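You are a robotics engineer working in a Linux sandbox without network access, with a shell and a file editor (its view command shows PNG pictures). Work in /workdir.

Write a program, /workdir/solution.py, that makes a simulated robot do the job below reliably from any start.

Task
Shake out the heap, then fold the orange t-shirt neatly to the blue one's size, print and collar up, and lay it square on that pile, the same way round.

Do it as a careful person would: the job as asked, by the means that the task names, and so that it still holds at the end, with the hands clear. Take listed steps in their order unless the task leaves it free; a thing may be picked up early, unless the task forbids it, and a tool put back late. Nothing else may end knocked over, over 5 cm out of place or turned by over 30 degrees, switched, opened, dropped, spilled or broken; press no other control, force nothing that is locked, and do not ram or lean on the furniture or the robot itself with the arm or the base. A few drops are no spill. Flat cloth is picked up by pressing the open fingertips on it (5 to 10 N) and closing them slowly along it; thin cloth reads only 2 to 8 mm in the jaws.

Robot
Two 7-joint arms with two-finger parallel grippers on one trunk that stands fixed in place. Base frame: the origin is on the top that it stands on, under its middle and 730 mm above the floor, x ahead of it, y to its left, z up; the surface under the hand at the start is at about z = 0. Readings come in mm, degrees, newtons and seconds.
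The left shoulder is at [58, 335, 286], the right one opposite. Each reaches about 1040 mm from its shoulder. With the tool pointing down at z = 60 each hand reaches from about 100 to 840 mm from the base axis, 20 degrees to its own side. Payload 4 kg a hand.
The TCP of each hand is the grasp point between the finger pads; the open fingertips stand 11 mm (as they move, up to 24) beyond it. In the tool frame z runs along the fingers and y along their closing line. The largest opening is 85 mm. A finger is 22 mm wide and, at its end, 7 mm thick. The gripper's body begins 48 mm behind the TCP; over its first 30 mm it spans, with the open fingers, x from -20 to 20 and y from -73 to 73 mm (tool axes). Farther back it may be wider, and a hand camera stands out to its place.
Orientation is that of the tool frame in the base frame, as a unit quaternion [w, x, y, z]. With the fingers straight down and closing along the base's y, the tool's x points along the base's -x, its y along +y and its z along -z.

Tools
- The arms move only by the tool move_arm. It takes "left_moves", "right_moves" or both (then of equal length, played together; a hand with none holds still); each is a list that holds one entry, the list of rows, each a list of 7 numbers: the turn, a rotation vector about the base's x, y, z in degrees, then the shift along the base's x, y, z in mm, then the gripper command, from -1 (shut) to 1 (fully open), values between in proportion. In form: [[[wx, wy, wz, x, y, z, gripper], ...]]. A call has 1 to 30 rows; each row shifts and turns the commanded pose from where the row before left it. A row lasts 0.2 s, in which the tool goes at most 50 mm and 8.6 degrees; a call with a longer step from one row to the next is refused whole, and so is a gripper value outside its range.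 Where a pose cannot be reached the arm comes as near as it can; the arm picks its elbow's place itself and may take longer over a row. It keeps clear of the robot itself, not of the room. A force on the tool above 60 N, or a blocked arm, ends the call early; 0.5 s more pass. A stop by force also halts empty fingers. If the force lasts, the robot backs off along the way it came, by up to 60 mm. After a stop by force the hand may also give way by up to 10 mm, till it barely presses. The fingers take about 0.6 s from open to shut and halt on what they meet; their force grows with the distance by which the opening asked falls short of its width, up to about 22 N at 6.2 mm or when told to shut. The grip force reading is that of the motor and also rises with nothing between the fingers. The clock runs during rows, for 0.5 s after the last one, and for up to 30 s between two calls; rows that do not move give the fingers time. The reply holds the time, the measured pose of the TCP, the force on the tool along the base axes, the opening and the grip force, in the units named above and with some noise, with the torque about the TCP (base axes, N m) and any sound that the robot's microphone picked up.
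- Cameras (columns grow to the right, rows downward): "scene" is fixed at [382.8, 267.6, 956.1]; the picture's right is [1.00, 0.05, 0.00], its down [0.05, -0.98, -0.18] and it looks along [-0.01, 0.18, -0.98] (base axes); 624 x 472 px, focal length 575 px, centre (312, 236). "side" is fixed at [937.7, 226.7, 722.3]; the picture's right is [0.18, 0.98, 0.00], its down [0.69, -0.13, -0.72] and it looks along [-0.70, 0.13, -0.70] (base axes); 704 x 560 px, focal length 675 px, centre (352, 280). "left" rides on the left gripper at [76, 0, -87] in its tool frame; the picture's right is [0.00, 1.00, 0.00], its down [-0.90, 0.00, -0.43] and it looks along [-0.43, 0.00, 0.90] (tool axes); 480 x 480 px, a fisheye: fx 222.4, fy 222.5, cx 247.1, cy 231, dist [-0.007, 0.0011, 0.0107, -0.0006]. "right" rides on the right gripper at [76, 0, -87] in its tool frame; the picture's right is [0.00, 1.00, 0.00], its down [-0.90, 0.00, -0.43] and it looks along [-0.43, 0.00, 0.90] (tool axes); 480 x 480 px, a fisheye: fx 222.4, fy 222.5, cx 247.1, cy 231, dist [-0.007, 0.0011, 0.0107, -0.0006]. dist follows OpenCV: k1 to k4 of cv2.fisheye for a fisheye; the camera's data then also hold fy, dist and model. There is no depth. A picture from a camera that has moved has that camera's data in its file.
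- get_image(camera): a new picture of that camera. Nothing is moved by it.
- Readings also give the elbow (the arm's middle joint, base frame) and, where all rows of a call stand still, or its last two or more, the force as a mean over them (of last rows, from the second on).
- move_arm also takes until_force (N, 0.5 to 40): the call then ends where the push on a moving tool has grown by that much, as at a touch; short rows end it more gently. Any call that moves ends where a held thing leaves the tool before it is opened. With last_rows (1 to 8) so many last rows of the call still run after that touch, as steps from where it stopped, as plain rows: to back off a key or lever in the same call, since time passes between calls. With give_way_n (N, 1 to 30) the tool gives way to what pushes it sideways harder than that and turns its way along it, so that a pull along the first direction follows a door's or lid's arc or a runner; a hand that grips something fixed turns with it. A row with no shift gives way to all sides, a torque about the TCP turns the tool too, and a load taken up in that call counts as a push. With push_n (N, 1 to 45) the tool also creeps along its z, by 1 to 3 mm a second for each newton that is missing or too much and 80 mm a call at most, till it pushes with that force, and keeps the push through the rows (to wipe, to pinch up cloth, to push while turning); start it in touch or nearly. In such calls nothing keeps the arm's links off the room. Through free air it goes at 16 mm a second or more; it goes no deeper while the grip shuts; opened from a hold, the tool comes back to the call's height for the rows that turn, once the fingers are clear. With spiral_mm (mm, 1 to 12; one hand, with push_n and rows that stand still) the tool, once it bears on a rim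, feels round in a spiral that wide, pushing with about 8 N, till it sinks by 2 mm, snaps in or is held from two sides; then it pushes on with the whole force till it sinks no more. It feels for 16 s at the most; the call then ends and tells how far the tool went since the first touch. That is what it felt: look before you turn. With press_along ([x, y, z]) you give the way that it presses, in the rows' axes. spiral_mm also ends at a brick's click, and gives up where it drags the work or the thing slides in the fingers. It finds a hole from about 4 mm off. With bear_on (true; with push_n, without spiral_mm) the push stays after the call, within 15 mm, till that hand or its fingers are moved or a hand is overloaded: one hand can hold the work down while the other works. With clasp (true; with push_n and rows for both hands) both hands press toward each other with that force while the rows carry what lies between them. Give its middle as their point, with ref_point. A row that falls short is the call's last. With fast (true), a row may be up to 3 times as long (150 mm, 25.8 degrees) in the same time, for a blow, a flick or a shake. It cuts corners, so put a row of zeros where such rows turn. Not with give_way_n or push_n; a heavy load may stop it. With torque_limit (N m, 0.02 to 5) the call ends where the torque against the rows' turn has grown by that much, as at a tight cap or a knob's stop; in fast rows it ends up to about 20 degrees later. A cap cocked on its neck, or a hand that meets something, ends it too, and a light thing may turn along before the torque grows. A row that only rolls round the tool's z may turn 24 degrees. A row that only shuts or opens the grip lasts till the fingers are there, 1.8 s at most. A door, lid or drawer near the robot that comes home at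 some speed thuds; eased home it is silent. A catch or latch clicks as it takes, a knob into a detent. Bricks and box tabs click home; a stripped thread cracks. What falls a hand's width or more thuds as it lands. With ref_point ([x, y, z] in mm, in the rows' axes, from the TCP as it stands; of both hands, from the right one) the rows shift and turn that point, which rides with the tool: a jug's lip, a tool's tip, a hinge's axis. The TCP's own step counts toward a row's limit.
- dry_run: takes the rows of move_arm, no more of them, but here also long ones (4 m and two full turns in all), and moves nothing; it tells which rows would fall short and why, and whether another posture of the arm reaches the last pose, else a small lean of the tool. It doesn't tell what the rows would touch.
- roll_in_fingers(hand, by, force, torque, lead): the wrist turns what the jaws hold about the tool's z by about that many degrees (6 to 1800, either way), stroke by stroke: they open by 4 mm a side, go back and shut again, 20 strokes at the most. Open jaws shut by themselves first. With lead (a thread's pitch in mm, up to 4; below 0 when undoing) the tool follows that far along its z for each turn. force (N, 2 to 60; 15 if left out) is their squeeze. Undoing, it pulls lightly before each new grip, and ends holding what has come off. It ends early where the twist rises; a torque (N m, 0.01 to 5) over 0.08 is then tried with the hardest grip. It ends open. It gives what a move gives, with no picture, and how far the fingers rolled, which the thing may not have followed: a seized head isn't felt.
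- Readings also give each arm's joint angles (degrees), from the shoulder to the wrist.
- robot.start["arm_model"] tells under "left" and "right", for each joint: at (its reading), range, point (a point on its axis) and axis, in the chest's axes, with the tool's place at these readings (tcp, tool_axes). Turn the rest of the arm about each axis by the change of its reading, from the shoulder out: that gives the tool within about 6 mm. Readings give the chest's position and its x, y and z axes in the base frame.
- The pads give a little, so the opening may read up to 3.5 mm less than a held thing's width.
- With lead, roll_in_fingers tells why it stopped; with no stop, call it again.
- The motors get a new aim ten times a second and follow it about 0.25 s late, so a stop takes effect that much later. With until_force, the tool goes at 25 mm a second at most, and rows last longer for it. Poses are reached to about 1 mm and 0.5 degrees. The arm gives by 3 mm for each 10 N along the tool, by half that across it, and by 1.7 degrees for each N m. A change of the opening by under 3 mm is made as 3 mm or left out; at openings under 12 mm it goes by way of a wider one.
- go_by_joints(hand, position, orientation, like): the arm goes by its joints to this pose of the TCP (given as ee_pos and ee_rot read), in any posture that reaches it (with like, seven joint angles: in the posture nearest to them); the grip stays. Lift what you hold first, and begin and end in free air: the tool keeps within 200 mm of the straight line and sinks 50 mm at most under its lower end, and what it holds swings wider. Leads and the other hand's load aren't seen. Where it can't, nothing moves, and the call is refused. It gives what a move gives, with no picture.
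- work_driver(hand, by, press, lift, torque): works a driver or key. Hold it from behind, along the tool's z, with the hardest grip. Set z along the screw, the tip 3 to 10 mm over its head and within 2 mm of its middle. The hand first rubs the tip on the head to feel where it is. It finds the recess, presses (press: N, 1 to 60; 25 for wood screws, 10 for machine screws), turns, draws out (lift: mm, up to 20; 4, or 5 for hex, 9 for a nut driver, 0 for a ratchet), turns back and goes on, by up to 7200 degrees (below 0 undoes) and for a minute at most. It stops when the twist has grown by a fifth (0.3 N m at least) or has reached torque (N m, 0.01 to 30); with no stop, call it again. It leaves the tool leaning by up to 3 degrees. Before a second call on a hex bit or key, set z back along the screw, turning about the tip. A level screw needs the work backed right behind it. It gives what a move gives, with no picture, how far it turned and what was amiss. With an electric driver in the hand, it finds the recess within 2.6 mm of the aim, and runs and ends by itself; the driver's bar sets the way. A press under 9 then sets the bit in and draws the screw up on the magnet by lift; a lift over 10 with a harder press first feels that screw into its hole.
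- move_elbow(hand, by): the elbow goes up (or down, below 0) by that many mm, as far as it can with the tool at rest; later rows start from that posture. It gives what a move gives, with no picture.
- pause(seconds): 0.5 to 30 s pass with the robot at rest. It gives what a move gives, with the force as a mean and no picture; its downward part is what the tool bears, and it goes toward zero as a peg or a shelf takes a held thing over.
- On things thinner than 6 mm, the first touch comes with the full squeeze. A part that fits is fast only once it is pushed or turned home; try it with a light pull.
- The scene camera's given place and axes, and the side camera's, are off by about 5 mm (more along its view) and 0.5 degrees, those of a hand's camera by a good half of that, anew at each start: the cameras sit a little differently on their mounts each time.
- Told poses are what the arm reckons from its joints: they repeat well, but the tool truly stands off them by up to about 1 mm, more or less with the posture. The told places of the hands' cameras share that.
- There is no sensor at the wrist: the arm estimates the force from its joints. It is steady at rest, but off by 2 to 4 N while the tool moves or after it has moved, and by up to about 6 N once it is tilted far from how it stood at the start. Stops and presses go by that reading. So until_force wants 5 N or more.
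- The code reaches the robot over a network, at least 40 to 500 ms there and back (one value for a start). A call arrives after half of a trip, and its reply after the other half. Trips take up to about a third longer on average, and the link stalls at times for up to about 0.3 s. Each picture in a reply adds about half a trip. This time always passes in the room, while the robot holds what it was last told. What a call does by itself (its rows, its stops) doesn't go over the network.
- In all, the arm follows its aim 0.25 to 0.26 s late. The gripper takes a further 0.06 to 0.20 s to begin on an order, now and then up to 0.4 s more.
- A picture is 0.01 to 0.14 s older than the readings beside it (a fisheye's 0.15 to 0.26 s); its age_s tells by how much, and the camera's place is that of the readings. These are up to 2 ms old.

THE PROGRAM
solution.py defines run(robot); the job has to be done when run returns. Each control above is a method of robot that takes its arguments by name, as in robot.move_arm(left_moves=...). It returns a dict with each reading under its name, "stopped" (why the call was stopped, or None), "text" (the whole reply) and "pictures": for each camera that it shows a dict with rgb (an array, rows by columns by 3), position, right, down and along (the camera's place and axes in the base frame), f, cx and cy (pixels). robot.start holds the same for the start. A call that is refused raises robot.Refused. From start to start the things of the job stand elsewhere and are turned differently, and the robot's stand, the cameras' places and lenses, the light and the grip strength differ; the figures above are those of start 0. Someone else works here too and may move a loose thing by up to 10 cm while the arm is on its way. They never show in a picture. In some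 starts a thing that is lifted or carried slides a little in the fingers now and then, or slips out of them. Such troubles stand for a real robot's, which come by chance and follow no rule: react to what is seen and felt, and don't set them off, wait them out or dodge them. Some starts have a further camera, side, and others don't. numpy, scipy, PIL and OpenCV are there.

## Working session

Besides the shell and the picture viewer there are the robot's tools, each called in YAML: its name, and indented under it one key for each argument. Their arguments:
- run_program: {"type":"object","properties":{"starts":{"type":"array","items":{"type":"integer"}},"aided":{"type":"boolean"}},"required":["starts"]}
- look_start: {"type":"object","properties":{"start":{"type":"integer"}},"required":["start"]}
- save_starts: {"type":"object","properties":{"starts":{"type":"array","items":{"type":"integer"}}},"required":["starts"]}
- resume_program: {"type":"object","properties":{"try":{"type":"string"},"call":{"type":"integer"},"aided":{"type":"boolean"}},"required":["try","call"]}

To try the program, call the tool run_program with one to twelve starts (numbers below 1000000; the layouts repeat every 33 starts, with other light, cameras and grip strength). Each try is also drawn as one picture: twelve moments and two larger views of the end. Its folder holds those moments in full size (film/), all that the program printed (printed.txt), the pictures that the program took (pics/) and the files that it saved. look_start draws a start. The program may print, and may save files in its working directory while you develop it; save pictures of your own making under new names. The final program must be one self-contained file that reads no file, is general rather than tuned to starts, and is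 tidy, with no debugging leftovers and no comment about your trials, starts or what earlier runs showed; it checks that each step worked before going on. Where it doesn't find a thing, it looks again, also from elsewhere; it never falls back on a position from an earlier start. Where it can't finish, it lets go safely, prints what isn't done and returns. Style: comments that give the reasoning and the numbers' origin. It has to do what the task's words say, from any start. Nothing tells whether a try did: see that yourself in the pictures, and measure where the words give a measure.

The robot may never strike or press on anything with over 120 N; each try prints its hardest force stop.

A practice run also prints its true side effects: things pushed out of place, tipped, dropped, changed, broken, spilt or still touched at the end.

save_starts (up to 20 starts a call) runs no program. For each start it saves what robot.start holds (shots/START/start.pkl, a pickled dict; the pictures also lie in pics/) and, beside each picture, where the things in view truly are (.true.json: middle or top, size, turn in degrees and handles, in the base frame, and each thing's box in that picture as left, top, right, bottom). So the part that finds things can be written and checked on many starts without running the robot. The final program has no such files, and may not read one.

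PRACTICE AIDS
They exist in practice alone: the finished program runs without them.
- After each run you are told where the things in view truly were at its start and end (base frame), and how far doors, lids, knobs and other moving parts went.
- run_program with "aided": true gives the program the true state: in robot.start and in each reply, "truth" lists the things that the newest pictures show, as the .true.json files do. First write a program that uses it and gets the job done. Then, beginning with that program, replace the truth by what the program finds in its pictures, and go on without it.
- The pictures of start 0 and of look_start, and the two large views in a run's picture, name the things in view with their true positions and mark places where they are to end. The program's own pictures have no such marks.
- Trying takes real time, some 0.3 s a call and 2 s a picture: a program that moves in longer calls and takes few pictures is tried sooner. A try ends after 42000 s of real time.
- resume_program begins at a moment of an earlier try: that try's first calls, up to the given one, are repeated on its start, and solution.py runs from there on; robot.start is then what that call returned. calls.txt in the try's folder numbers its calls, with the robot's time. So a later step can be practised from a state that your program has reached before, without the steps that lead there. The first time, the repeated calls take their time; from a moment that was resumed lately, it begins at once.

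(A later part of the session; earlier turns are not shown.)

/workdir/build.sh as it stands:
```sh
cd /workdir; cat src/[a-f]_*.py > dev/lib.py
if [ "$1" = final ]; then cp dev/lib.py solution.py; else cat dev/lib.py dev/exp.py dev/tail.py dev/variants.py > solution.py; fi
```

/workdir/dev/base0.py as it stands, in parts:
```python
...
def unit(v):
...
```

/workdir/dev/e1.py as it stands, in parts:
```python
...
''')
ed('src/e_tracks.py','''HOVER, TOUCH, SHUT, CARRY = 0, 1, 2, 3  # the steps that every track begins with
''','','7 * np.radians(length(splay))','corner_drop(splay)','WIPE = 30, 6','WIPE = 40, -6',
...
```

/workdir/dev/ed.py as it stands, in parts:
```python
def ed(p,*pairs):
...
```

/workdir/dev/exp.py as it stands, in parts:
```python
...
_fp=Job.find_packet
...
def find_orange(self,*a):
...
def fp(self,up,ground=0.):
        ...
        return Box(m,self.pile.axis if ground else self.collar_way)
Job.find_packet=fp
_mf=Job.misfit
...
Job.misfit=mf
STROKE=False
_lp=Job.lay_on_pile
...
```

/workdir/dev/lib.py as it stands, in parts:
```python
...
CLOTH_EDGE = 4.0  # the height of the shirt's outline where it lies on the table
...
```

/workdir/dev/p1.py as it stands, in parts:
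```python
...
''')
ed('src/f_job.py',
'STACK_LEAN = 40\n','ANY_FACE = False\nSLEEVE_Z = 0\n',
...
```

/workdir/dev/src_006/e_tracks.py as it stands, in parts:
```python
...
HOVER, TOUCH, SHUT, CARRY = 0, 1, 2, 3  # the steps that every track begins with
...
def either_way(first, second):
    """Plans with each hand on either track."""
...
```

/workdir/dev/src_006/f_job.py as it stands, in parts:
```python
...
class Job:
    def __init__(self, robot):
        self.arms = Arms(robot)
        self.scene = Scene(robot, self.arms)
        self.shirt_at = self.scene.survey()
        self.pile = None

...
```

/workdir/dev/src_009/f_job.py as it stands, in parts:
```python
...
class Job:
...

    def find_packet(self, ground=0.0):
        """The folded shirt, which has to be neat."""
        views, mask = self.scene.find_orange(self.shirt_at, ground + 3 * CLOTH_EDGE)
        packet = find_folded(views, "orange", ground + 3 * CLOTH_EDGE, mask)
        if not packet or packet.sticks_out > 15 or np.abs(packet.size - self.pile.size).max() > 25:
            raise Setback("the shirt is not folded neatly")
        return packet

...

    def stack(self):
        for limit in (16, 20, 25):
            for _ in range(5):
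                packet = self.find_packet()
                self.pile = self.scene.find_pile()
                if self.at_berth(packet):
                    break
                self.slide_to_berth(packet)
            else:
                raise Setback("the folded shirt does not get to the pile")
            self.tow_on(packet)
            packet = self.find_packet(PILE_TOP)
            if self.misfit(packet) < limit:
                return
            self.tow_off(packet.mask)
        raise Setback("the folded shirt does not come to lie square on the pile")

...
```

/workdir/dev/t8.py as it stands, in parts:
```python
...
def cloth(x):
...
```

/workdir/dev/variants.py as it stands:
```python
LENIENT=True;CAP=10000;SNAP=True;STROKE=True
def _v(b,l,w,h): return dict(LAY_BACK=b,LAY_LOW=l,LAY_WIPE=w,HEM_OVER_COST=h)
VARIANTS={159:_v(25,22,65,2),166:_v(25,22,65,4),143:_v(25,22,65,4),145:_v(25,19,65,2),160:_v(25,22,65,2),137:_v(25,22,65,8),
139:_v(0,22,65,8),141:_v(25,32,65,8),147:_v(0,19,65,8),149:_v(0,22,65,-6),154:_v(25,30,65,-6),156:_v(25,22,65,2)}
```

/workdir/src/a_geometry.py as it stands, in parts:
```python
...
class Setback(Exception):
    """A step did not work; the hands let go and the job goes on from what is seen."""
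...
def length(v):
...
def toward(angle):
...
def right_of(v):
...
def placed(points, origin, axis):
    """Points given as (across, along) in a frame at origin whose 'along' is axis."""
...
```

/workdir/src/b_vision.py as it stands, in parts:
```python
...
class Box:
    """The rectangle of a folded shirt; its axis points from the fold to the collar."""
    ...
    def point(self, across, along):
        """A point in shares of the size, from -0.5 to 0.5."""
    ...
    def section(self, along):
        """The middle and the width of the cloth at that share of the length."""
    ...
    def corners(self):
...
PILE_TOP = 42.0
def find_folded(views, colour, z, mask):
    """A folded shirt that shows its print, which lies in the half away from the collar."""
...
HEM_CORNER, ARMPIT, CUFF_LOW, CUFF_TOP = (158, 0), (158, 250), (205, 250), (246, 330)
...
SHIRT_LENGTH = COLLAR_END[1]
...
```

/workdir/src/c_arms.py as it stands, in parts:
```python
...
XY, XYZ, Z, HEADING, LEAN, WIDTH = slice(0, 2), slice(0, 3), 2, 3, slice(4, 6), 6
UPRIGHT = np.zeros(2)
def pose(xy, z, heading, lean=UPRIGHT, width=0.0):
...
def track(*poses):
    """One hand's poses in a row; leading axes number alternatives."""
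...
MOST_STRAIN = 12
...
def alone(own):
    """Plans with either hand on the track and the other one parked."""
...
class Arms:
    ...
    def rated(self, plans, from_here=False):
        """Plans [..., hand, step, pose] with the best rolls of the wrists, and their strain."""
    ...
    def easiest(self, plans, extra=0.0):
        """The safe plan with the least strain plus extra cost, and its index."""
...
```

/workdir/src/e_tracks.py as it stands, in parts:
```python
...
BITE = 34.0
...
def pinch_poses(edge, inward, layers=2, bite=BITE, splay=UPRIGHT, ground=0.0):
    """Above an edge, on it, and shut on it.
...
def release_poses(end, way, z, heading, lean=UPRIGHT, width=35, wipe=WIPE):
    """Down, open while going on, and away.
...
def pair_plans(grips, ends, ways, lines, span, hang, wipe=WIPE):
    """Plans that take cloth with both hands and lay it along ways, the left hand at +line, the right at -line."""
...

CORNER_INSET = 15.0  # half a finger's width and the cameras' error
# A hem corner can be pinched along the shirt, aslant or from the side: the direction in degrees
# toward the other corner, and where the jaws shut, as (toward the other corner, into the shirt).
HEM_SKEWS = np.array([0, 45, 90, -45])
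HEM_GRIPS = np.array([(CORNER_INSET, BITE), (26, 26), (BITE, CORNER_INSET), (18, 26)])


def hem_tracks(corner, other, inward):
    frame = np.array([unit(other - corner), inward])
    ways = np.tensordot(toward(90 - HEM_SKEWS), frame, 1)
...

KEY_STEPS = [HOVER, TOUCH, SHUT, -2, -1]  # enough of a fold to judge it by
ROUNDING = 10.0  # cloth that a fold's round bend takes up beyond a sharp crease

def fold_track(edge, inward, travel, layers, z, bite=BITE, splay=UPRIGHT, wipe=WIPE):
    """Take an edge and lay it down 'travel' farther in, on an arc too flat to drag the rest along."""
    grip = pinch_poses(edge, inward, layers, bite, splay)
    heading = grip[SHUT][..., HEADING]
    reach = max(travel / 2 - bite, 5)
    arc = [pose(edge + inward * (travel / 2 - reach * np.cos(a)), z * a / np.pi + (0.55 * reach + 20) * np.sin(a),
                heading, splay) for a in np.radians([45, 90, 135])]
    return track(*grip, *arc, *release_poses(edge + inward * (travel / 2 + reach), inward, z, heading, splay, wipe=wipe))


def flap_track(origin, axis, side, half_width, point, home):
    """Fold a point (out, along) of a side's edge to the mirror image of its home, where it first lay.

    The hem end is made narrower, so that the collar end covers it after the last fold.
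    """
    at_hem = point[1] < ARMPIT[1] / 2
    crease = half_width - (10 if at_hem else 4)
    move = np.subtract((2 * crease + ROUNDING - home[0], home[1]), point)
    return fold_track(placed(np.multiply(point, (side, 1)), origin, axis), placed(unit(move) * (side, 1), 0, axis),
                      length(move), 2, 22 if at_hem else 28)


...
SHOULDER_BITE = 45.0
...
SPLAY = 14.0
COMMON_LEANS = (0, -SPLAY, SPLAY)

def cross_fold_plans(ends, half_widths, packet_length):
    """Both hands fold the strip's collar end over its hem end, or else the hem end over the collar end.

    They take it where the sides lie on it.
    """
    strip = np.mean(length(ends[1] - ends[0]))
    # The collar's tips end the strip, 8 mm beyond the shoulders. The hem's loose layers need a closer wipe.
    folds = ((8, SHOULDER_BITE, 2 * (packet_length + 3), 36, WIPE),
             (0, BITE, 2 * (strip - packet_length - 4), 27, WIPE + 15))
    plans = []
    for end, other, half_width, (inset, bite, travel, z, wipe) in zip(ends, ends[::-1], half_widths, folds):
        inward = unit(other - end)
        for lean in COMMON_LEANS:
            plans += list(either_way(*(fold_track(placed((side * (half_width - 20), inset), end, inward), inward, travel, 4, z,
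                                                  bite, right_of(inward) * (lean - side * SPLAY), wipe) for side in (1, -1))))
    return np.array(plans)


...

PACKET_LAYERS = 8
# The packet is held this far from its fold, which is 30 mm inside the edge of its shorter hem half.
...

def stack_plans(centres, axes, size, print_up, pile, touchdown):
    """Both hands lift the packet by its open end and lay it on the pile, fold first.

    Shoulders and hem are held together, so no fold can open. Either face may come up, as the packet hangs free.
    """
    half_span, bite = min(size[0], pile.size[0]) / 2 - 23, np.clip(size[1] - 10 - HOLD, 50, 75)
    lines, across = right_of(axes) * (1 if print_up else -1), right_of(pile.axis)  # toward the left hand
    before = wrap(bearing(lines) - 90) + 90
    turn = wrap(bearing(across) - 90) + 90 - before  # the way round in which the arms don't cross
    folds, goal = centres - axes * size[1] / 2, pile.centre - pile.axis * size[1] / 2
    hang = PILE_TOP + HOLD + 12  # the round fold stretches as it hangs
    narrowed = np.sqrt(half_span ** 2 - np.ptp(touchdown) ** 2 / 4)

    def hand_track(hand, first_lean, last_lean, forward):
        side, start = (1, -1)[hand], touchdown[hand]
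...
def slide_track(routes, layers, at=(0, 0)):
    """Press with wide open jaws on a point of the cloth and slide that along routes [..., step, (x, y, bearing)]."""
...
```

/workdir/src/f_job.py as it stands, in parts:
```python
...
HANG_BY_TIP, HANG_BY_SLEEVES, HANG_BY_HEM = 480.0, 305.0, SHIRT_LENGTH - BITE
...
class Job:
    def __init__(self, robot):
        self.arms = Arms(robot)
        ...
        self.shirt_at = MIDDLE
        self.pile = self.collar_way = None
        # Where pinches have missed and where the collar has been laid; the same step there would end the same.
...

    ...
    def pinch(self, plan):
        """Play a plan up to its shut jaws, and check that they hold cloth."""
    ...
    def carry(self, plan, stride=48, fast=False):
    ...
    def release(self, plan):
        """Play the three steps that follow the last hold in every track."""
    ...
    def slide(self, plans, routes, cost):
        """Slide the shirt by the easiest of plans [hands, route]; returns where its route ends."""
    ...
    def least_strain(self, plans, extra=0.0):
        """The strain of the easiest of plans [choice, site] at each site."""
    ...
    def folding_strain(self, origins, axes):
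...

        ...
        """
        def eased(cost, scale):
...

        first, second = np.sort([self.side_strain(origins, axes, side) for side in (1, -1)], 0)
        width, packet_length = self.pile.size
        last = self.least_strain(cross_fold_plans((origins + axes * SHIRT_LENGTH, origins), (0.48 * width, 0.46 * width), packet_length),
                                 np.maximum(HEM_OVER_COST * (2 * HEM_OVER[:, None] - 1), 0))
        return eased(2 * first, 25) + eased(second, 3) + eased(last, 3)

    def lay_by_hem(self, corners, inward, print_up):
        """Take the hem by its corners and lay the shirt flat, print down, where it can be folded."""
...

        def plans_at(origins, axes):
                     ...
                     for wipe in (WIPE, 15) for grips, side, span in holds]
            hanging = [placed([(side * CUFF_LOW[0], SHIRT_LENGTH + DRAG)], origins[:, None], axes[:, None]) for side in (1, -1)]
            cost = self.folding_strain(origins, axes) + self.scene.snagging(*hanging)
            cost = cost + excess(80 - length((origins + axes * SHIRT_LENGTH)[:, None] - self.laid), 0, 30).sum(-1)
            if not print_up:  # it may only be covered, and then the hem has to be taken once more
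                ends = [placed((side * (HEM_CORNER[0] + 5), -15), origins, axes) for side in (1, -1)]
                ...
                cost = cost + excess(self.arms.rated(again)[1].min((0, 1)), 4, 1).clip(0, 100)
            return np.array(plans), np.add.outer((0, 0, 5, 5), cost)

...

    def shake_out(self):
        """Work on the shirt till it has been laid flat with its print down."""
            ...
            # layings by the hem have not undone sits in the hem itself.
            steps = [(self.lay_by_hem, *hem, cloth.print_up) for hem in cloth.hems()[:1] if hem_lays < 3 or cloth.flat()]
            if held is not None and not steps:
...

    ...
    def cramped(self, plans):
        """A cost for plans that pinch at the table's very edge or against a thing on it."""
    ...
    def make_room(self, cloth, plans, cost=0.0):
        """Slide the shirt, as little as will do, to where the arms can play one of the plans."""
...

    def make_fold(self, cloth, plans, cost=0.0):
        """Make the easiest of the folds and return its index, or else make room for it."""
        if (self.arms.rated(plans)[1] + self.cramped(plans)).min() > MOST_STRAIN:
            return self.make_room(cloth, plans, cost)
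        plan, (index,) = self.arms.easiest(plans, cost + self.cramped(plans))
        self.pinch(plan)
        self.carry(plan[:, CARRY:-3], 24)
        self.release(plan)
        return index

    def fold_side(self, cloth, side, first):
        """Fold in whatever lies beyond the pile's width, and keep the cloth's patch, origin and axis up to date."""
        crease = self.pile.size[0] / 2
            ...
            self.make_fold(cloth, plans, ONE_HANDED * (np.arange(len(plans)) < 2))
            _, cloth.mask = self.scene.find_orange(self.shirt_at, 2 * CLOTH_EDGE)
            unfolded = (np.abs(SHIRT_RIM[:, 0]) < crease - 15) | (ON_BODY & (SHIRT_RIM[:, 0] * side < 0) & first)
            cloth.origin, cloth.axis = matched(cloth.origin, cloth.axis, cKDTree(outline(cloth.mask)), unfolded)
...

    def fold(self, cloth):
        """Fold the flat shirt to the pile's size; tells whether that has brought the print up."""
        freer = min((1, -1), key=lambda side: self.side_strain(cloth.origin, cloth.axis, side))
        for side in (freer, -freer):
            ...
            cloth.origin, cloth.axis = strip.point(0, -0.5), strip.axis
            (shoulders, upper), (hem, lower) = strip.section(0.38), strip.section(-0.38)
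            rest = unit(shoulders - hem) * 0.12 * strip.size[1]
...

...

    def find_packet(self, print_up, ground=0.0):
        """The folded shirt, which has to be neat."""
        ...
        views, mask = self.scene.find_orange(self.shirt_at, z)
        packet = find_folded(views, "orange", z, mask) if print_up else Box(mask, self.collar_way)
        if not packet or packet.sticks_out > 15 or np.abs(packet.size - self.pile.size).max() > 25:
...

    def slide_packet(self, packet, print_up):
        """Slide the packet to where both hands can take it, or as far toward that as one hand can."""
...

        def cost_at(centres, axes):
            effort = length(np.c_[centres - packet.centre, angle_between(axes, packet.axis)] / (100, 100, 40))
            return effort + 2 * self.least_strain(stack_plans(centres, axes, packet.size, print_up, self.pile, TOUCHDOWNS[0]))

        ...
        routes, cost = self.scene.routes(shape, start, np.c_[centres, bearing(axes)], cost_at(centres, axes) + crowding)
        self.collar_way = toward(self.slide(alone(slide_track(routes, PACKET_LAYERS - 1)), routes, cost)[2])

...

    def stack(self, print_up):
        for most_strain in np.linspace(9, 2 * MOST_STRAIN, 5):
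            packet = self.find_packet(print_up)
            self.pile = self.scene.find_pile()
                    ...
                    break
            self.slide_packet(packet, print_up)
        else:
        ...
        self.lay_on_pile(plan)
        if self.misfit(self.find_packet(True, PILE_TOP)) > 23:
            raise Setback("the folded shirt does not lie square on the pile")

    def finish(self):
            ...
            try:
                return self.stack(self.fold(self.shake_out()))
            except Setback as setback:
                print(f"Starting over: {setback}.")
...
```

View /workdir/dev/m.png

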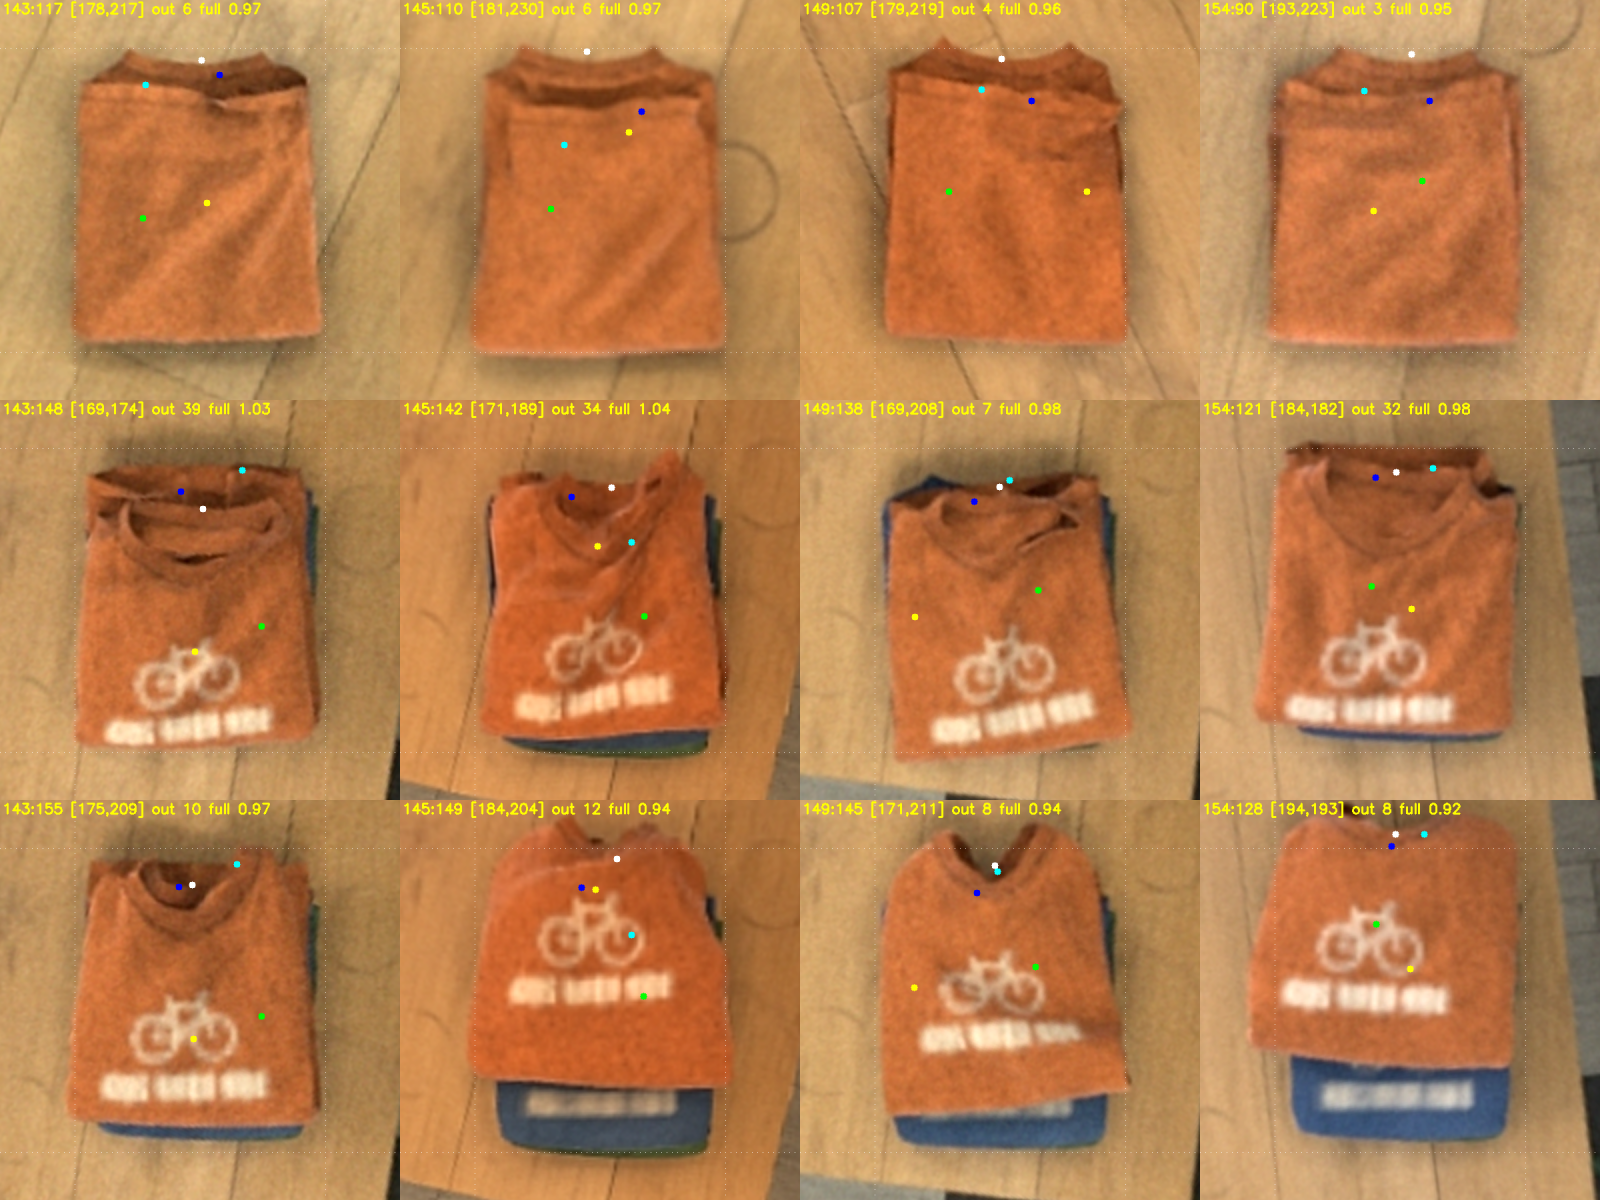

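```bash
cd /workdir/dev; cat mock.py mk.sh ed.py
```

```text
"""Offline stand-in: no physics, only checks rows and renders a scripted cloth."""
import sys,os,pickle,json,time,numpy as np,cv2,importlib.util
from scipy.spatial.transform import Rotation as R
sys.path.insert(0,'/workdir/dev')
spec=importlib.util.spec_from_file_location('L','/workdir/solution.py');L=importlib.util.module_from_spec(spec);spec.loader.exec_module(L)
def layout(s):
    d=pickle.load(open(f'/workdir/shots/{s}/start.pkl','rb'));t={}
    for c in d['pictures']:
        for x in json.load(open(f'/workdir/shots/{s}/pics/000_{c}.true.json'))['things']: t[x['name']]=x
    hd=-45 if s in(6,8,10,15,19,24) else 0 if s in(5,7,9,14,16,18,20,21,32) else 45
    votes=0
    for h in L.HANDS:
        v=L.View(d['pictures'][h]);w,sc=v.laid(0,v.layers['wood'],np.asarray(v.camera['rgb'])[...,0]);votes=votes|((w>0)&(sc>70))
    w=L.main_patch(L.opened(votes>0,30),L.length(L.MAP_XY-L.MIDDLE)<400);q=L.local(L.MAP_XY[w],0,L.toward(hd))
    return d,t,hd,q[:,0].min(),q[:,0].max(),q[:,1].max()
class Mock:
    class Refused(Exception):pass
    def __init__(s,n,up):
        d,t,hd,a,b,u=layout(n);s.d=d;s.up=up;s.t=0
        b=415+50*round((b-417)/50);a=b-800;s.board=L.placed([(b+5,u-1200),(b+350,u-1200),(b+350,u+50),(b+5,u+50)],0,L.toward(hd));s.table=L.placed([(a,u-1200),(b,u-1200),(b,u),(a,u)],0,L.toward(hd));s.dim=(hd,int(a),int(b),int(u))
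        B=t['folded blue t-shirt'];s.B=(np.array(B['centre'][:2]),L.toward(B['yaw']+90))
        O=t['orange t-shirt'];c=np.array(O['centre'][:2]);s.cloth=L.hull(np.vstack([c+85*L.toward(np.arange(0,360,40)),np.array(O['own_corners'])[:,:2]]));s.print=None
        s.p=[np.array(d[h+'_ee_pos']) for h in L.HANDS];s.R=[R.from_quat(np.roll(d[h+'_ee_rot'],-1)) for h in L.HANDS];s.w=[85,85]
        s.hd=[L.azimuth(k,s.p[k][:2])+(2*k-1)*d[h+'_joint angles'][6] for k,h in enumerate(L.HANDS)]
        s.state='heap';s.grab={};s.hist=[];s.trace=[];s.start={**d,**s.reading()}
    def tip(s,k): return s.p[k]+s.R[k].apply([0,0,24.3])
    def reading(s):
        r={'time':round(s.t,1),'stopped':None,'text':''}
        for k,h in enumerate(L.HANDS):
            s.hd[k]+=L.wrap(L.bearing(s.R[k].apply([1,0,0]))-s.hd[k])
            r.update({h+'_ee_pos':s.p[k].round(1).tolist(),h+'_ee_rot':np.roll(s.R[k].as_quat(),1).tolist(),h+'_opening':max(s.w[k],4),h+'_gripper_force':0,h+'_ft_force':[0,0,7*(s.tip(k)[2]<8+42*(np.abs(L.local(s.tip(k)[:2],*s.B))<(100,120)).all())],
              h+'_joint angles':[0,0,0,0,0,0,(s.hd[k]-L.azimuth(k,s.p[k][:2]))*(2*k-1)],h+'_elbow':L.raised_elbow(k,s.p[k]-s.R[k].apply([0,0,309.5])).tolist()})
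        return r
    def pause(s,seconds): s.t+=seconds;return s.reading()
    def go_by_joints(s,**k): raise s.Refused()
    def move_arm(s,left_moves,right_moves,fast=False,**o):
        assert len(left_moves[0])==len(right_moves[0])<=30
        for rows in zip(left_moves[0],right_moves[0]):
            for k,r in enumerate(rows):
                assert np.linalg.norm(r[:3])<=8.6*(3 if fast else 1) and np.linalg.norm(r[3:6])<=50*(3 if fast else 1) and -1<=r[6]<=1,r
                s.p[k]=s.p[k]+r[3:6];s.R[k]=R.from_rotvec(r[:3],degrees=True)*s.R[k];s.w[k]=(r[6]+1)*42.5
                if s.w[k]==0 and k not in s.grab:s.grab[k]=s.tip(k)
            s.t+=.2;h0=list(s.hd);s.reading()
            if s.state in('packet','flat'):
                on=[k for k in(0,1) if k in s.grab and s.state=='packet' or s.w[k]>80 and s.tip(k)[2]<20]
                if on and len(s.grab)<2:
                    k=on[0];c0=s.hist[-1][k][:2];mv=lambda q:L.placed(L.local(q,c0,L.toward(h0[k])),s.tip(k)[:2],L.toward(s.hd[k]));s.cloth=mv(s.cloth);s.o,s.a=mv(s.o),mv(s.o+s.a)-mv(s.o)
                    if s.print is not None:s.print=mv(s.print)
                    if len(s.cloth)==len(L.SHIRT):s.cloth=L.placed(L.SHIRT,s.o,s.a)
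            s.hist.append([s.tip(0),s.tip(1)])
            if s.grab and all(s.w[k]>0 for k in s.grab):s.drop();s.grab={}
        s.t+=.8
        if s.state=='heap' and s.grab and len(s.hist)>9:
            k=list(s.grab)[0]
            if s.tip(k)[2]<25 and s.hist[-8][k][2]>100:
                s.cloth=L.placed([(-20,0),(20,0),(70,-330),(0,-480),(-70,-330)],s.tip(k)[:2],L.unit((s.tip(k)-s.hist[-8][k])[:2]));s.state='cone';s.trace.append(s.cloth)
        return s.reading()
    def drop(s):
        ks=list(s.grab);now=np.mean([s.hist[-2][k] for k in ks],0)[:2];way=L.unit(now-np.mean([s.hist[-7][k] for k in ks],0)[:2]);bar=np.array([(-60,-12),(60,-12),(60,12),(-60,12)])
        if s.state=='cone' and len(ks)==1: s.state='heap';return
        if s.state=='packet' and len(ks)==1:
            if not s.up:
                mv=lambda q:q-2*((q-now)@way)[...,None]*way;s.cloth=mv(s.cloth);s.o=mv(s.o);s.up=True;s.print=L.placed(bar+(0,240),s.o,s.a)
            s.trace.append(s.cloth);return
        if s.state=='cone':
            s.o,s.a=now-way*310,way;sh=L.SHIRT.copy();sh[:,1]=sh[:,1].clip(0,325);s.cloth=L.placed(sh,s.o,s.a);s.state='spread'
        elif s.state=='packet': s.cloth=L.placed([(-93,75),(93,75),(93,-147),(-93,-147)],now,way);s.o,s.a=now-way*355,way;s.up=True
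        elif len(ks)==2 and max(h[0][2] for h in s.hist[-20:])>250:
            e0=(s.grab[0]-s.grab[1])[:2]@L.right_of(s.a);s.o,s.a=now+way*30,-way;e1=(s.tip(0)-s.tip(1))[:2]@L.right_of(s.a)
            s.up^=bool(e0*e1<0);s.cloth=L.placed(L.SHIRT.clip((-205,0),(205,999)),s.o,s.a);s.state='flat'
        else:
            m=(now+np.mean([s.grab[k] for k in ks],0)[:2])/2+5*way;q=L.local(L.resampled(s.cloth,4),m,way);q[:,1]=q[:,1].clip(0,None);s.cloth=L.placed(q,m,way)
            if abs(way@s.a)>.7:
                s.state='packet';s.cloth=L.placed([(-93,0),(93,0),(93,222),(-93,222)],m,way)
                if way@s.a<0: s.a=way;s.o=m-way*205;s.up=not s.up
        s.print=L.placed(bar+(0,240),s.o,s.a) if s.up and s.state!='spread' else None;s.trace.append(s.cloth)
    def get_image(s,camera):
        if camera not in L.HANDS: raise s.Refused()
        k=L.HANDS.index(camera);p=dict(s.d['pictures'][camera]);Q=s.R[k];s.t+=.3
        p.update(position=s.p[k]+Q.apply([76,0,-87]),right=Q.apply([0,1,0]),down=Q.apply([-.9026,0,-.4305]),along=Q.apply([-.4305,0,.9026]))
        im=np.full((480,480,3),(100,98,88),np.uint8);v=L.View.__new__(L.View);v.camera=p
        box=np.array([(-1,-1),(1,-1),(1,1),(-1,1)]);z=54 if L.length(s.cloth.mean(0)-s.B[0])<60 else 4
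        for poly,h,c in((s.table,0,(170,128,80)),(L.placed(box*(90,110),*s.B),36,(55,75,95)),(L.placed(box*(60,12)-(0,80),*s.B),40,(200,190,170)),(s.cloth,z,(165,88,45)),(s.print,z,(200,170,130)),(s.board,131,(190,200,200))):
            if poly is not None:
                q=L.resampled(poly,5);cv2.fillPoly(im,[np.rint(v.project(np.c_[q,np.full(len(q),h)])[0]*8).astype(np.int32)],c,cv2.LINE_8,3)
        p['rgb']=im;return {'pictures':{camera:p},'stopped':None,'text':''}
def stop(*a): raise L.Halt()
def one(n):
    from mont import mont
    d=f'/tmp/mock/000_start{n}';os.makedirs(d,exist_ok=True);os.chdir(d);os.system('rm -f *')
    m=Mock(n%33,n>=33);t=time.time();L.TIME_LIMIT=260;L.Job.let_go=stop;L.run(m)
    im=np.full((330,330,3),255,np.uint8);px=lambda q:np.rint(np.c_[165-q[:,1]/4.5,270-q[:,0]/4.5]).astype(np.int32)
    cv2.fillPoly(im,[px(m.table)],(190,220,235));cv2.fillPoly(im,[px(L.placed(np.array([(-1,-1),(1,-1),(1,1),(-1,1)])*(94,114),*m.B))],(200,100,0))
    cv2.fillPoly(im,[px(m.board)],(255,220,200))
    for b in((60,330),(60,-330),(0,0)):cv2.circle(im,tuple(map(int,px(np.array([b]))[0])),10,(0,0,0),-1)
    for q,c in zip(m.trace,[(0,160,0),(200,0,200)]+[(0,0,255)]*9):cv2.polylines(im,[px(q)],True,c)
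    cv2.putText(im,str(n),(3,15),0,.5,(0,0,0));cv2.imwrite('plan.png',im)
    cs=[l.split()[1][:5]+(l.split()[2] if l.split()[1] in('stack','fold') else '')+':'+l.split()[3]+('*' if l.split()[1][:4]=='fold' and l.split()[2][1:2] in('2','3') else '') for l in open('log.txt') if l.startswith('plan') and ('NO' in l or l.split()[1][:4]!='look' and (float(l.split('/')[-1])>6 or 'make_' in l or 'stack' in l or 'slide' in l))][:12]+['OK' if 'RESULT' in open('log.txt').read() else 'FAIL']
    print(n,m.dim,'t%.0f cpu%.0f'%(m.t,time.time()-t),*cs,*[l for l in open('log.txt') if 'Error' in l],flush=True)
if __name__=='__main__':
    from multiprocessing import Pool
    ns=eval(sys.argv[1]);Pool(2,maxtasksperchild=1).map(one,ns,1)
    from mont import mont
    mont([cv2.imread(f'/tmp/mock/000_start{n}/plan.png') for n in ns][:36],'/workdir/dev/m.png',6,280)
cd /workdir/dev; OMP_NUM_THREADS=1 python3 mock.py "$1" > /tmp/mock.out 2>&1; sed 's/, -[0-9]*,/,/' /tmp/mock.out | sort -n | uniq -c | cut -c7-190
def ed(p,*pairs):
    p='/workdir/'+p;s=open(p).read()
    for a,b in zip(pairs[::2],pairs[1::2]):
        if isinstance(a,tuple):
            i=s.index(a[0]);j=s.index(a[1],i) if a[1] else len(s);s=s[:i]+b+s[j:]
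        else:
            assert a in s,a;s=s.replace(a,b)
    open(p,'w').write(s)
```

```bash
cd /workdir/dev; python3 - <<'E'
from ed import ed
ed('src/e_tracks.py',
('CORNER_INSET = 15.0','KEY_STEPS ='),'''CORNER_INSET = 15.0  # half a finger's width and the cameras' error


def hem_track(corner, other, inward):
    """The jaws have to close along the shirt; pinched aslant, the hem stays rolled up."""
    return track(*pinch_poses(corner + unit(other - corner) * CORNER_INSET, inward))


''',
('def fold_track(','def flap_track('),'''def fold_track(edge, inward, travel, layers, z, bite=BITE, splay=UPRIGHT, wipe=WIPE, aside=0.0):
    """Take an edge and lay it down 'travel' farther in, on an arc too flat to drag the rest along."""
    grip = pinch_poses(edge, inward, layers, bite, splay)
    heading = grip[SHUT][..., HEADING]
    reach = max(travel / 2 - bite, 5)
    arc = [pose(placed((aside * a / np.pi, travel / 2 - reach * np.cos(a)), edge, inward),
                z * a / np.pi + (ARC * reach + 20) * np.sin(a), heading, splay) for a in np.radians([45, 90, 135])]
    end, way = placed((aside, travel / 2 + reach), edge, inward), placed((np.sign(aside) * SLANT, 1), 0, inward)
    return track(*grip, *arc, *release_poses(end, way, z, heading, splay, wipe=wipe))


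ARC = 0.55
SLANT = 0.15
SPREAD = 6.0
''',
'''                      length(move), 2, 22 if at_hem else 28)''','''                      length(move), 2, 22 if at_hem else 28, wipe=WIPE if at_hem else SLEEVE_WIPE)


SLEEVE_WIPE = 10.0''',
('def cross_fold_plans(','PACKET_LAYERS ='),'''def cross_fold_plans(collar, inward, half_width, packet_length):
    """Both hands fold the strip's collar end over its hem end. They take it where the sides lie on it."""
    # The collar's tips end the strip, 8 mm beyond the shoulders.
    return np.concatenate([
        either_way(*(fold_track(placed((side * (half_width - 20), 8), collar, inward), inward, 2 * (packet_length + 3), 4, 36,
                                SHOULDER_BITE, right_of(inward) * (lean - side * SPLAY), aside=side * SPREAD) for side in (1, -1)))
        for lean in COMMON_LEANS])


''',
'def stack_plans(centres, axes, size, print_up, pile, touchdown):','def stack_plans(centres, axes, size, pile, touchdown):',
'''    Shoulders and hem are held together, so no fold can open. Either face may come up, as the packet hangs free.
''','''    Shoulders and hem are held together, so no fold can open.
''',
'right_of(axes) * (1 if print_up else -1), right_of','right_of(axes), right_of',
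)
ed('src/f_job.py',
('        last = self.least_strain(cross','        return eased(2'),'''        last = self.least_strain(cross_fold_plans(origins + axes * SHIRT_LENGTH, -axes, width / 2, packet_length))
''',
"        width, packet_length = self.pile.size\n","        width, packet_length = self.pile.size\n",
('    def lay_by_hem(','            hanging = [placed'),'''    def lay_by_hem(self, cloth, corners, inward):
        """Take the hem by its corners and lay the shirt flat, print down, where it can be folded."""
        pinches = either_way(hem_track(*corners, inward), hem_track(*corners[::-1], inward))
        if (self.arms.rated(pinches)[1] + self.cramped(pinches)).min() > MOST_STRAIN - 2:
            cloth.origin, cloth.axis = corners.mean(0), inward
            self.make_room(cloth, pinches)
            return None, None
        # The same face stays up if each hand keeps to its side of the shirt's axis.
        sides = np.sign((pinches[:, 0, SHUT, XY] - pinches[:, 1, SHUT, XY]) @ right_of(inward)) * (-1 if cloth.print_up else 1)
        span = 2 * (HEM_CORNER[0] - CORNER_INSET)

        def plans_at(origins, axes):
            plans = [pair_plans(grips, origins + axes * BITE, -axes, side * right_of(axes), span, HANG_BY_HEM, wipe)
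                     for wipe in (WIPE, 15) for grips, side in zip(pinches, sides)]
''',
('            if not print_up:  # it may','            return np.array(plans), np.add'),'''            if not cloth.print_up:  # it may only be covered, and then the hem has to be taken once more
                ends = [placed((side * (HEM_CORNER[0] + 5), -15), origins, axes) for side in (1, -1)]
                again = either_way(hem_track(*ends, axes), hem_track(*ends[::-1], axes))
                cost = cost + (self.arms.rated(again)[1].min(0) - 4).clip(0, 8)
''',
"(self.lay_by_hem, *hem, cloth.print_up)","(self.lay_by_hem, cloth, *hem)",
('    def fold(self, cloth):','        freer ='),'''    def fold(self, cloth):
        """Fold the flat shirt to the pile's size, which brings the print up."""
''',
('            (shoulders, upper), (hem, lower)','            _, cloth.mask = self.scene.find_orange(self.shirt_at, 2 * CLOTH_EDGE)\n        raise Setback("the arms'),'''            (shoulders, width), (hem, _) = strip.section(0.38), strip.section(-0.38)
            inward = unit(hem - shoulders)
            plans = cross_fold_plans(shoulders - inward * 0.12 * strip.size[1], inward, np.clip(width / 2, 80, 100), self.pile.size[1])
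            if self.make_fold(cloth, plans):
                self.shirt_at = strip.point(0, -0.25)
                return
''',
('    def make_fold(','    def fold_side('),'''    def make_fold(self, cloth, plans, cost=0.0):
        """Make the easiest of the folds, or else make room for it; tells whether it was made."""
        if (self.arms.rated(plans)[1] + self.cramped(plans)).min() > MOST_STRAIN:
            self.make_room(cloth, plans, cost)
            return False
        plan, _ = self.arms.easiest(plans, cost + self.cramped(plans))
        self.pinch(plan)
        self.carry(plan[:, CARRY:-3], 24)
        self.release(plan)
        return True

''',
'def find_packet(self, print_up, ground=0.0)','def find_packet(self, ground=0.0)',
'find_folded(views, "orange", z, mask) if print_up else Box(mask, self.collar_way)','find_folded(views, "orange", z, mask)',
'def slide_packet(self, packet, print_up)','def slide_packet(self, packet)',
'packet.size, print_up, self.pile','packet.size, self.pile',
'self.collar_way = toward(self.slide(alone(slide_track(routes, PACKET_LAYERS - 1)), routes, cost)[2])','self.slide(alone(slide_track(routes, PACKET_LAYERS - 1)), routes, cost)',
'def stack(self, print_up)','def stack(self)','self.find_packet(print_up)','self.find_packet()','self.slide_packet(packet, print_up)','self.slide_packet(packet)',
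'self.find_packet(True, PILE_TOP)','self.find_packet(PILE_TOP)',
'                return self.stack(self.fold(self.shake_out()))','                self.fold(self.shake_out())\n                return self.stack()',
'self.pile = self.collar_way = None','self.pile = None',
)
ed('dev/exp.py',('def fp(','Job.find_packet=fp'),'''def fp(self,ground=0.):
    try: return _fp(self,ground)
    except Setback:
        v,m=self.scene.last
        if not LENIENT or not ground: raise
        return Box(m,self.pile.axis)
''',('STROKE=False',''),'')
open('variants.py','w').write('VARIANTS={};CAP=400;SNAP=False\n')
E
cd ..; sh build.sh; time sh dev/mk.sh "[0,33,1,34,3,36,5,38,6,39,28,61]"
```

```text
1 0 (45, 465, 760) t175 cpu37 lay_b:4/16 fold_:3/8 fold[1]:10/10 stack-:NO83 slide:0/14 stack[0,0]:3/-1 OK
1 Starting over: the arms have no room for the last fold.
1 1 (45, 365, 858) t178 cpu36 lay_b:5/26 fold[3]:8/8* stack-:NO285 slide:1/49 stack[3,2]:7/9 OK
1 3 (45, 515, 864) t175 cpu37 lay_b:0/9 fold[1]:11/11 stack-:NO76 slide:0/15 stack[0,4]:3/-1 OK
1 5 (0, 415, 812) t204 cpu60 lay_b:1/13 make_:1/2 make_:1/2 make_:1/3 stack[0,2]:10/7 slide:0/8 stack[0,6]:6/3 OK
1 6 (-45, 365, 875) t178 cpu40 lay_b:1/18 stack-:NO365 slide:1/20 stack[0,0]:5/1 OK
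1 28 (45, 365, 753) t198 cpu54 lay_b:4/47 make_:1/2 make_:1/7 stack-:NO389 slide:0/25 stack[0,1]:9/9 OK
1 33 (45, 465, 760) t223 cpu62 lay_b:4/16 lay_b:2/23 make_:1/4 make_:1/7 stack-:NO17 slide:0/9 stack[0,0]:3/-1 OK
1 34 (45, 365, 858) t217 cpu55 lay_b:5/26 make_:6/12 lay_b:2/18 fold[4]:8/8 stack-:NO24 slide:1/62 stack[3,2]:7/9 OK
1 36 (45, 515, 864) t210 cpu58 lay_b:0/9 lay_b:2/11 make_:1/6 stack-:NO15 slide:0/8 stack[0,4]:3/-1 OK
1 38 (0, 415, 812) t219 cpu70 lay_b:1/13 lay_b:1/8 make_:1/2 make_:1/6 stack-:NO87 slide:0/14 stack[0,6]:6/2 OK
1 39 (-45, 365, 875) t228 cpu68 lay_b:1/18 make_:4/22 lay_b:7/24 fold_:6/11 make_:1/9 stack-:NO59 slide:0/20 stack[0,0]:5/1 OK
1 61 (45, 365, 753) t212 cpu83 lay_b:4/47 make_:1/5 lay_b:2/27 make_:1/3 make_:1/49 make_:0/33 make_:0/25 make_:0/24 make_:0/25 FAIL
real	6m10.111s
user	10m49.256s
sys	0m6.006s
```

```bash
cd /workdir; for n in 33 34 36 38 39 61 28 5; do echo == $n; grep -E "^(plan (make_room|fold |lay_by)|box|cloth .* flat True|   why)" /tmp/mock/000_start$n/log.txt | grep -A1 -E "^(plan|box|cloth)" | grep -v "^--" | cut -c1-110 | head -24; done
```

```text
== 33
plan lay_by_hem [1,14] 4/16
   why arms 5@3.3
cloth 37 overlap 0.956 flat True up True [542,219] -151 hems 1
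plan lay_by_hem [0,13] 2/23
cloth 47 overlap 0.936 flat True up False [265,-89] 73 hems 1
plan make_room [1,2] 1/4
box 69 [388,87] 54 [184,429] out 1 full 0.99
plan make_room [1,1] 1/7
box 75 [387,126] 27 [184,428] out 2 full 0.99
plan fold [0] 5/5
   why arms 6@6.0
box 83 [254,62] -153 [184,220] out -0 full 0.99
   why arms 17@2.0
box 92 [423,62] 180 [182,220] out 1 full 1.00
box 104 [275,467] -137 [188,224] out 1 full 0.99
== 34
plan lay_by_hem [1,25] 5/26
   why Lfixed 2@5.7 arms 5@3.7
cloth 37 overlap 0.954 flat True up True [272,487] -85 hems 1
plan make_room [0,11] 6/12
   why Luneven 6@2.7 Lobst 6@1.0
cloth 43 overlap 0.993 flat True up True [490,282] -145 hems 1
plan lay_by_hem [0,4] 2/18
cloth 53 overlap 0.953 flat True up False [154,324] 6 hems 1
box 69 [369,345] 6 [187,428] out 2 full 0.99
plan fold [4] 8/8
   why Lfixed 7@9.0 Rlean 4@1.0
box 77 [223,327] -174 [184,220] out 1 full 0.99
   why Llean 14@1.0 Lfixed 8@0.3 Rstraight 2@0.7 Rroll 3@0.0 Rlean 3@7.0 Rfixed 3@1.0
box 86 [326,156] 152 [185,220] out 0 full 0.99
   why Llean 2@1.0 Rlean 5@7.0 arms 5@-0.7
box 98 [282,641] -135 [187,224] out 0 full 1.00
== 36
plan lay_by_hem [1,14] 0/9
cloth 37 overlap 0.950 flat True up True [576,174] -158 hems 1
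plan lay_by_hem [0,5] 2/11
cloth 47 overlap 0.953 flat True up False [257,-96] 55 hems 1
box 63 [382,79] 55 [182,429] out 1 full 0.99
plan make_room [1,72] 1/6
box 69 [414,97] 25 [182,428] out 1 full 0.99
plan fold [0] 4/4
box 77 [281,36] -155 [183,220] out 1 full 0.99
   why Rstraight 2@1.3 arms 14@1.7
box 86 [422,46] -172 [183,220] out 1 full 1.00
box 98 [354,478] -161 [187,224] out 1 full 1.00
== 38
plan lay_by_hem [0,83] 1/13
cloth 37 overlap 0.950 flat True up True [249,-1] -22 hems 1
plan lay_by_hem [1,81] 1/8
cloth 47 overlap 0.940 flat True up False [596,-152] 162 hems 1
plan make_room [1,14] 1/2
box 69 [377,-100] 167 [184,428] out 2 full 0.99
plan make_room [1,59] 1/6
box 75 [395,-83] 154 [185,428] out 2 full 0.99
plan fold [5] 4/4
   why arms 3@1.0
box 83 [527,-148] -26 [184,220] out 1 full 0.99
   why Llean 6@1.0 Luneven 21@1.0 arms 87@3.7
box 92 [461,-116] -171 [184,220] out 1 full 0.99
   why Llean 3@1.0 arms 3@7.3
box 104 [506,178] 166 [187,224] out 0 full 0.99
== 39
plan lay_by_hem [1,1] 1/18
cloth 37 overlap 0.956 flat True up True [347,-447] 95 hems 1
plan make_room [1,6] 4/22
cloth 43 overlap 0.983 flat True up True [220,-210] 48 hems 1
plan lay_by_hem [1,17] 7/24
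   why Lfixed 5@1.0 Rfixed 7@5.0 arms 7@-0.3
cloth 53 overlap 0.947 flat True up False [502,-172] 160 hems 1
   why Rlean 7@1.0
box 69 [300,-97] 160 [184,428] out 2 full 0.99
plan make_room [1,14] 1/9
box 75 [296,-81] 113 [184,428] out 1 full 0.99
plan fold [5] 4/4
box 83 [352,-218] -67 [184,220] out 1 full 0.99
   why Luneven 6@1.0 Lfixed 8@3.0 arms 58@3.0
box 92 [320,38] 129 [184,221] out 1 full 0.99
   why Llean 3@7.0 arms 6@-0.3
box 104 [627,-256] 128 [187,224] out 1 full 0.99
== 61
plan lay_by_hem [1,3] 4/47
   why Robst 2@9.0 arms 4@3.3
cloth 37 overlap 0.944 flat True up True [582,367] -139 hems 1
plan make_room [0,13] 1/5
cloth 43 overlap 0.985 flat True up True [469,261] -138 hems 1
plan lay_by_hem [0,56] 2/27
cloth 53 overlap 0.956 flat True up False [221,39] 58 hems 1
plan make_room [1,36] 1/3
box 75 [376,211] 62 [182,428] out 1 full 0.99
plan make_room [1,0] 1/49
box 81 [292,211] 37 [182,428] out 3 full 0.99
plan make_room [3,2] 0/33
box 87 [303,261] 27 [181,428] out 2 full 0.99
plan make_room [3,2] 0/25
box 93 [303,271] 27 [182,428] out 1 full 0.99
plan make_room [3,0] 0/24
box 99 [303,271] 27 [182,428] out 1 full 0.99
plan make_room [3,0] 0/25
== 28
plan lay_by_hem [1,3] 4/47
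   why Robst 2@9.0 arms 4@3.3
cloth 37 overlap 0.944 flat True up False [582,367] -139 hems 1
plan make_room [0,23] 1/2
box 59 [401,261] -144 [186,429] out 2 full 0.99
plan make_room [0,0] 1/7
box 65 [376,236] -125 [187,429] out 2 full 0.99
plan fold [3] 4/4
   why Rlean 3@1.0 arms 6@-0.3
box 73 [459,358] 55 [184,220] out 1 full 0.99
   why Rroll 99@12.0 Rlean 8@1.0 Runeven 414@1.0 Rfixed 11@12.0 arms 79@4.0
box 82 [347,153] 146 [185,221] out 1 full 0.99
   why Rfixed 8@12.0 arms 5@9.0
box 94 [162,518] -164 [187,223] out 1 full 1.00
== 5
plan lay_by_hem [0,83] 1/13
cloth 37 overlap 0.950 flat True up False [249,-1] -22 hems 1
plan make_room [0,17] 1/2
plan make_room [0,5] 1/2
box 65 [469,-82] -22 [183,428] out 2 full 0.99
plan make_room [0,44] 1/3
box 71 [465,-64] -17 [183,428] out 2 full 0.99
plan fold [0] 3/3
box 79 [323,-19] 162 [184,220] out 1 full 0.99
   why arms 9@-0.3
box 88 [440,-94] -176 [183,220] out 1 full 1.00
   why Llean 3@1.0 arms 3@6.3
box 100 [506,177] 166 [187,224] out 0 full 0.99
```

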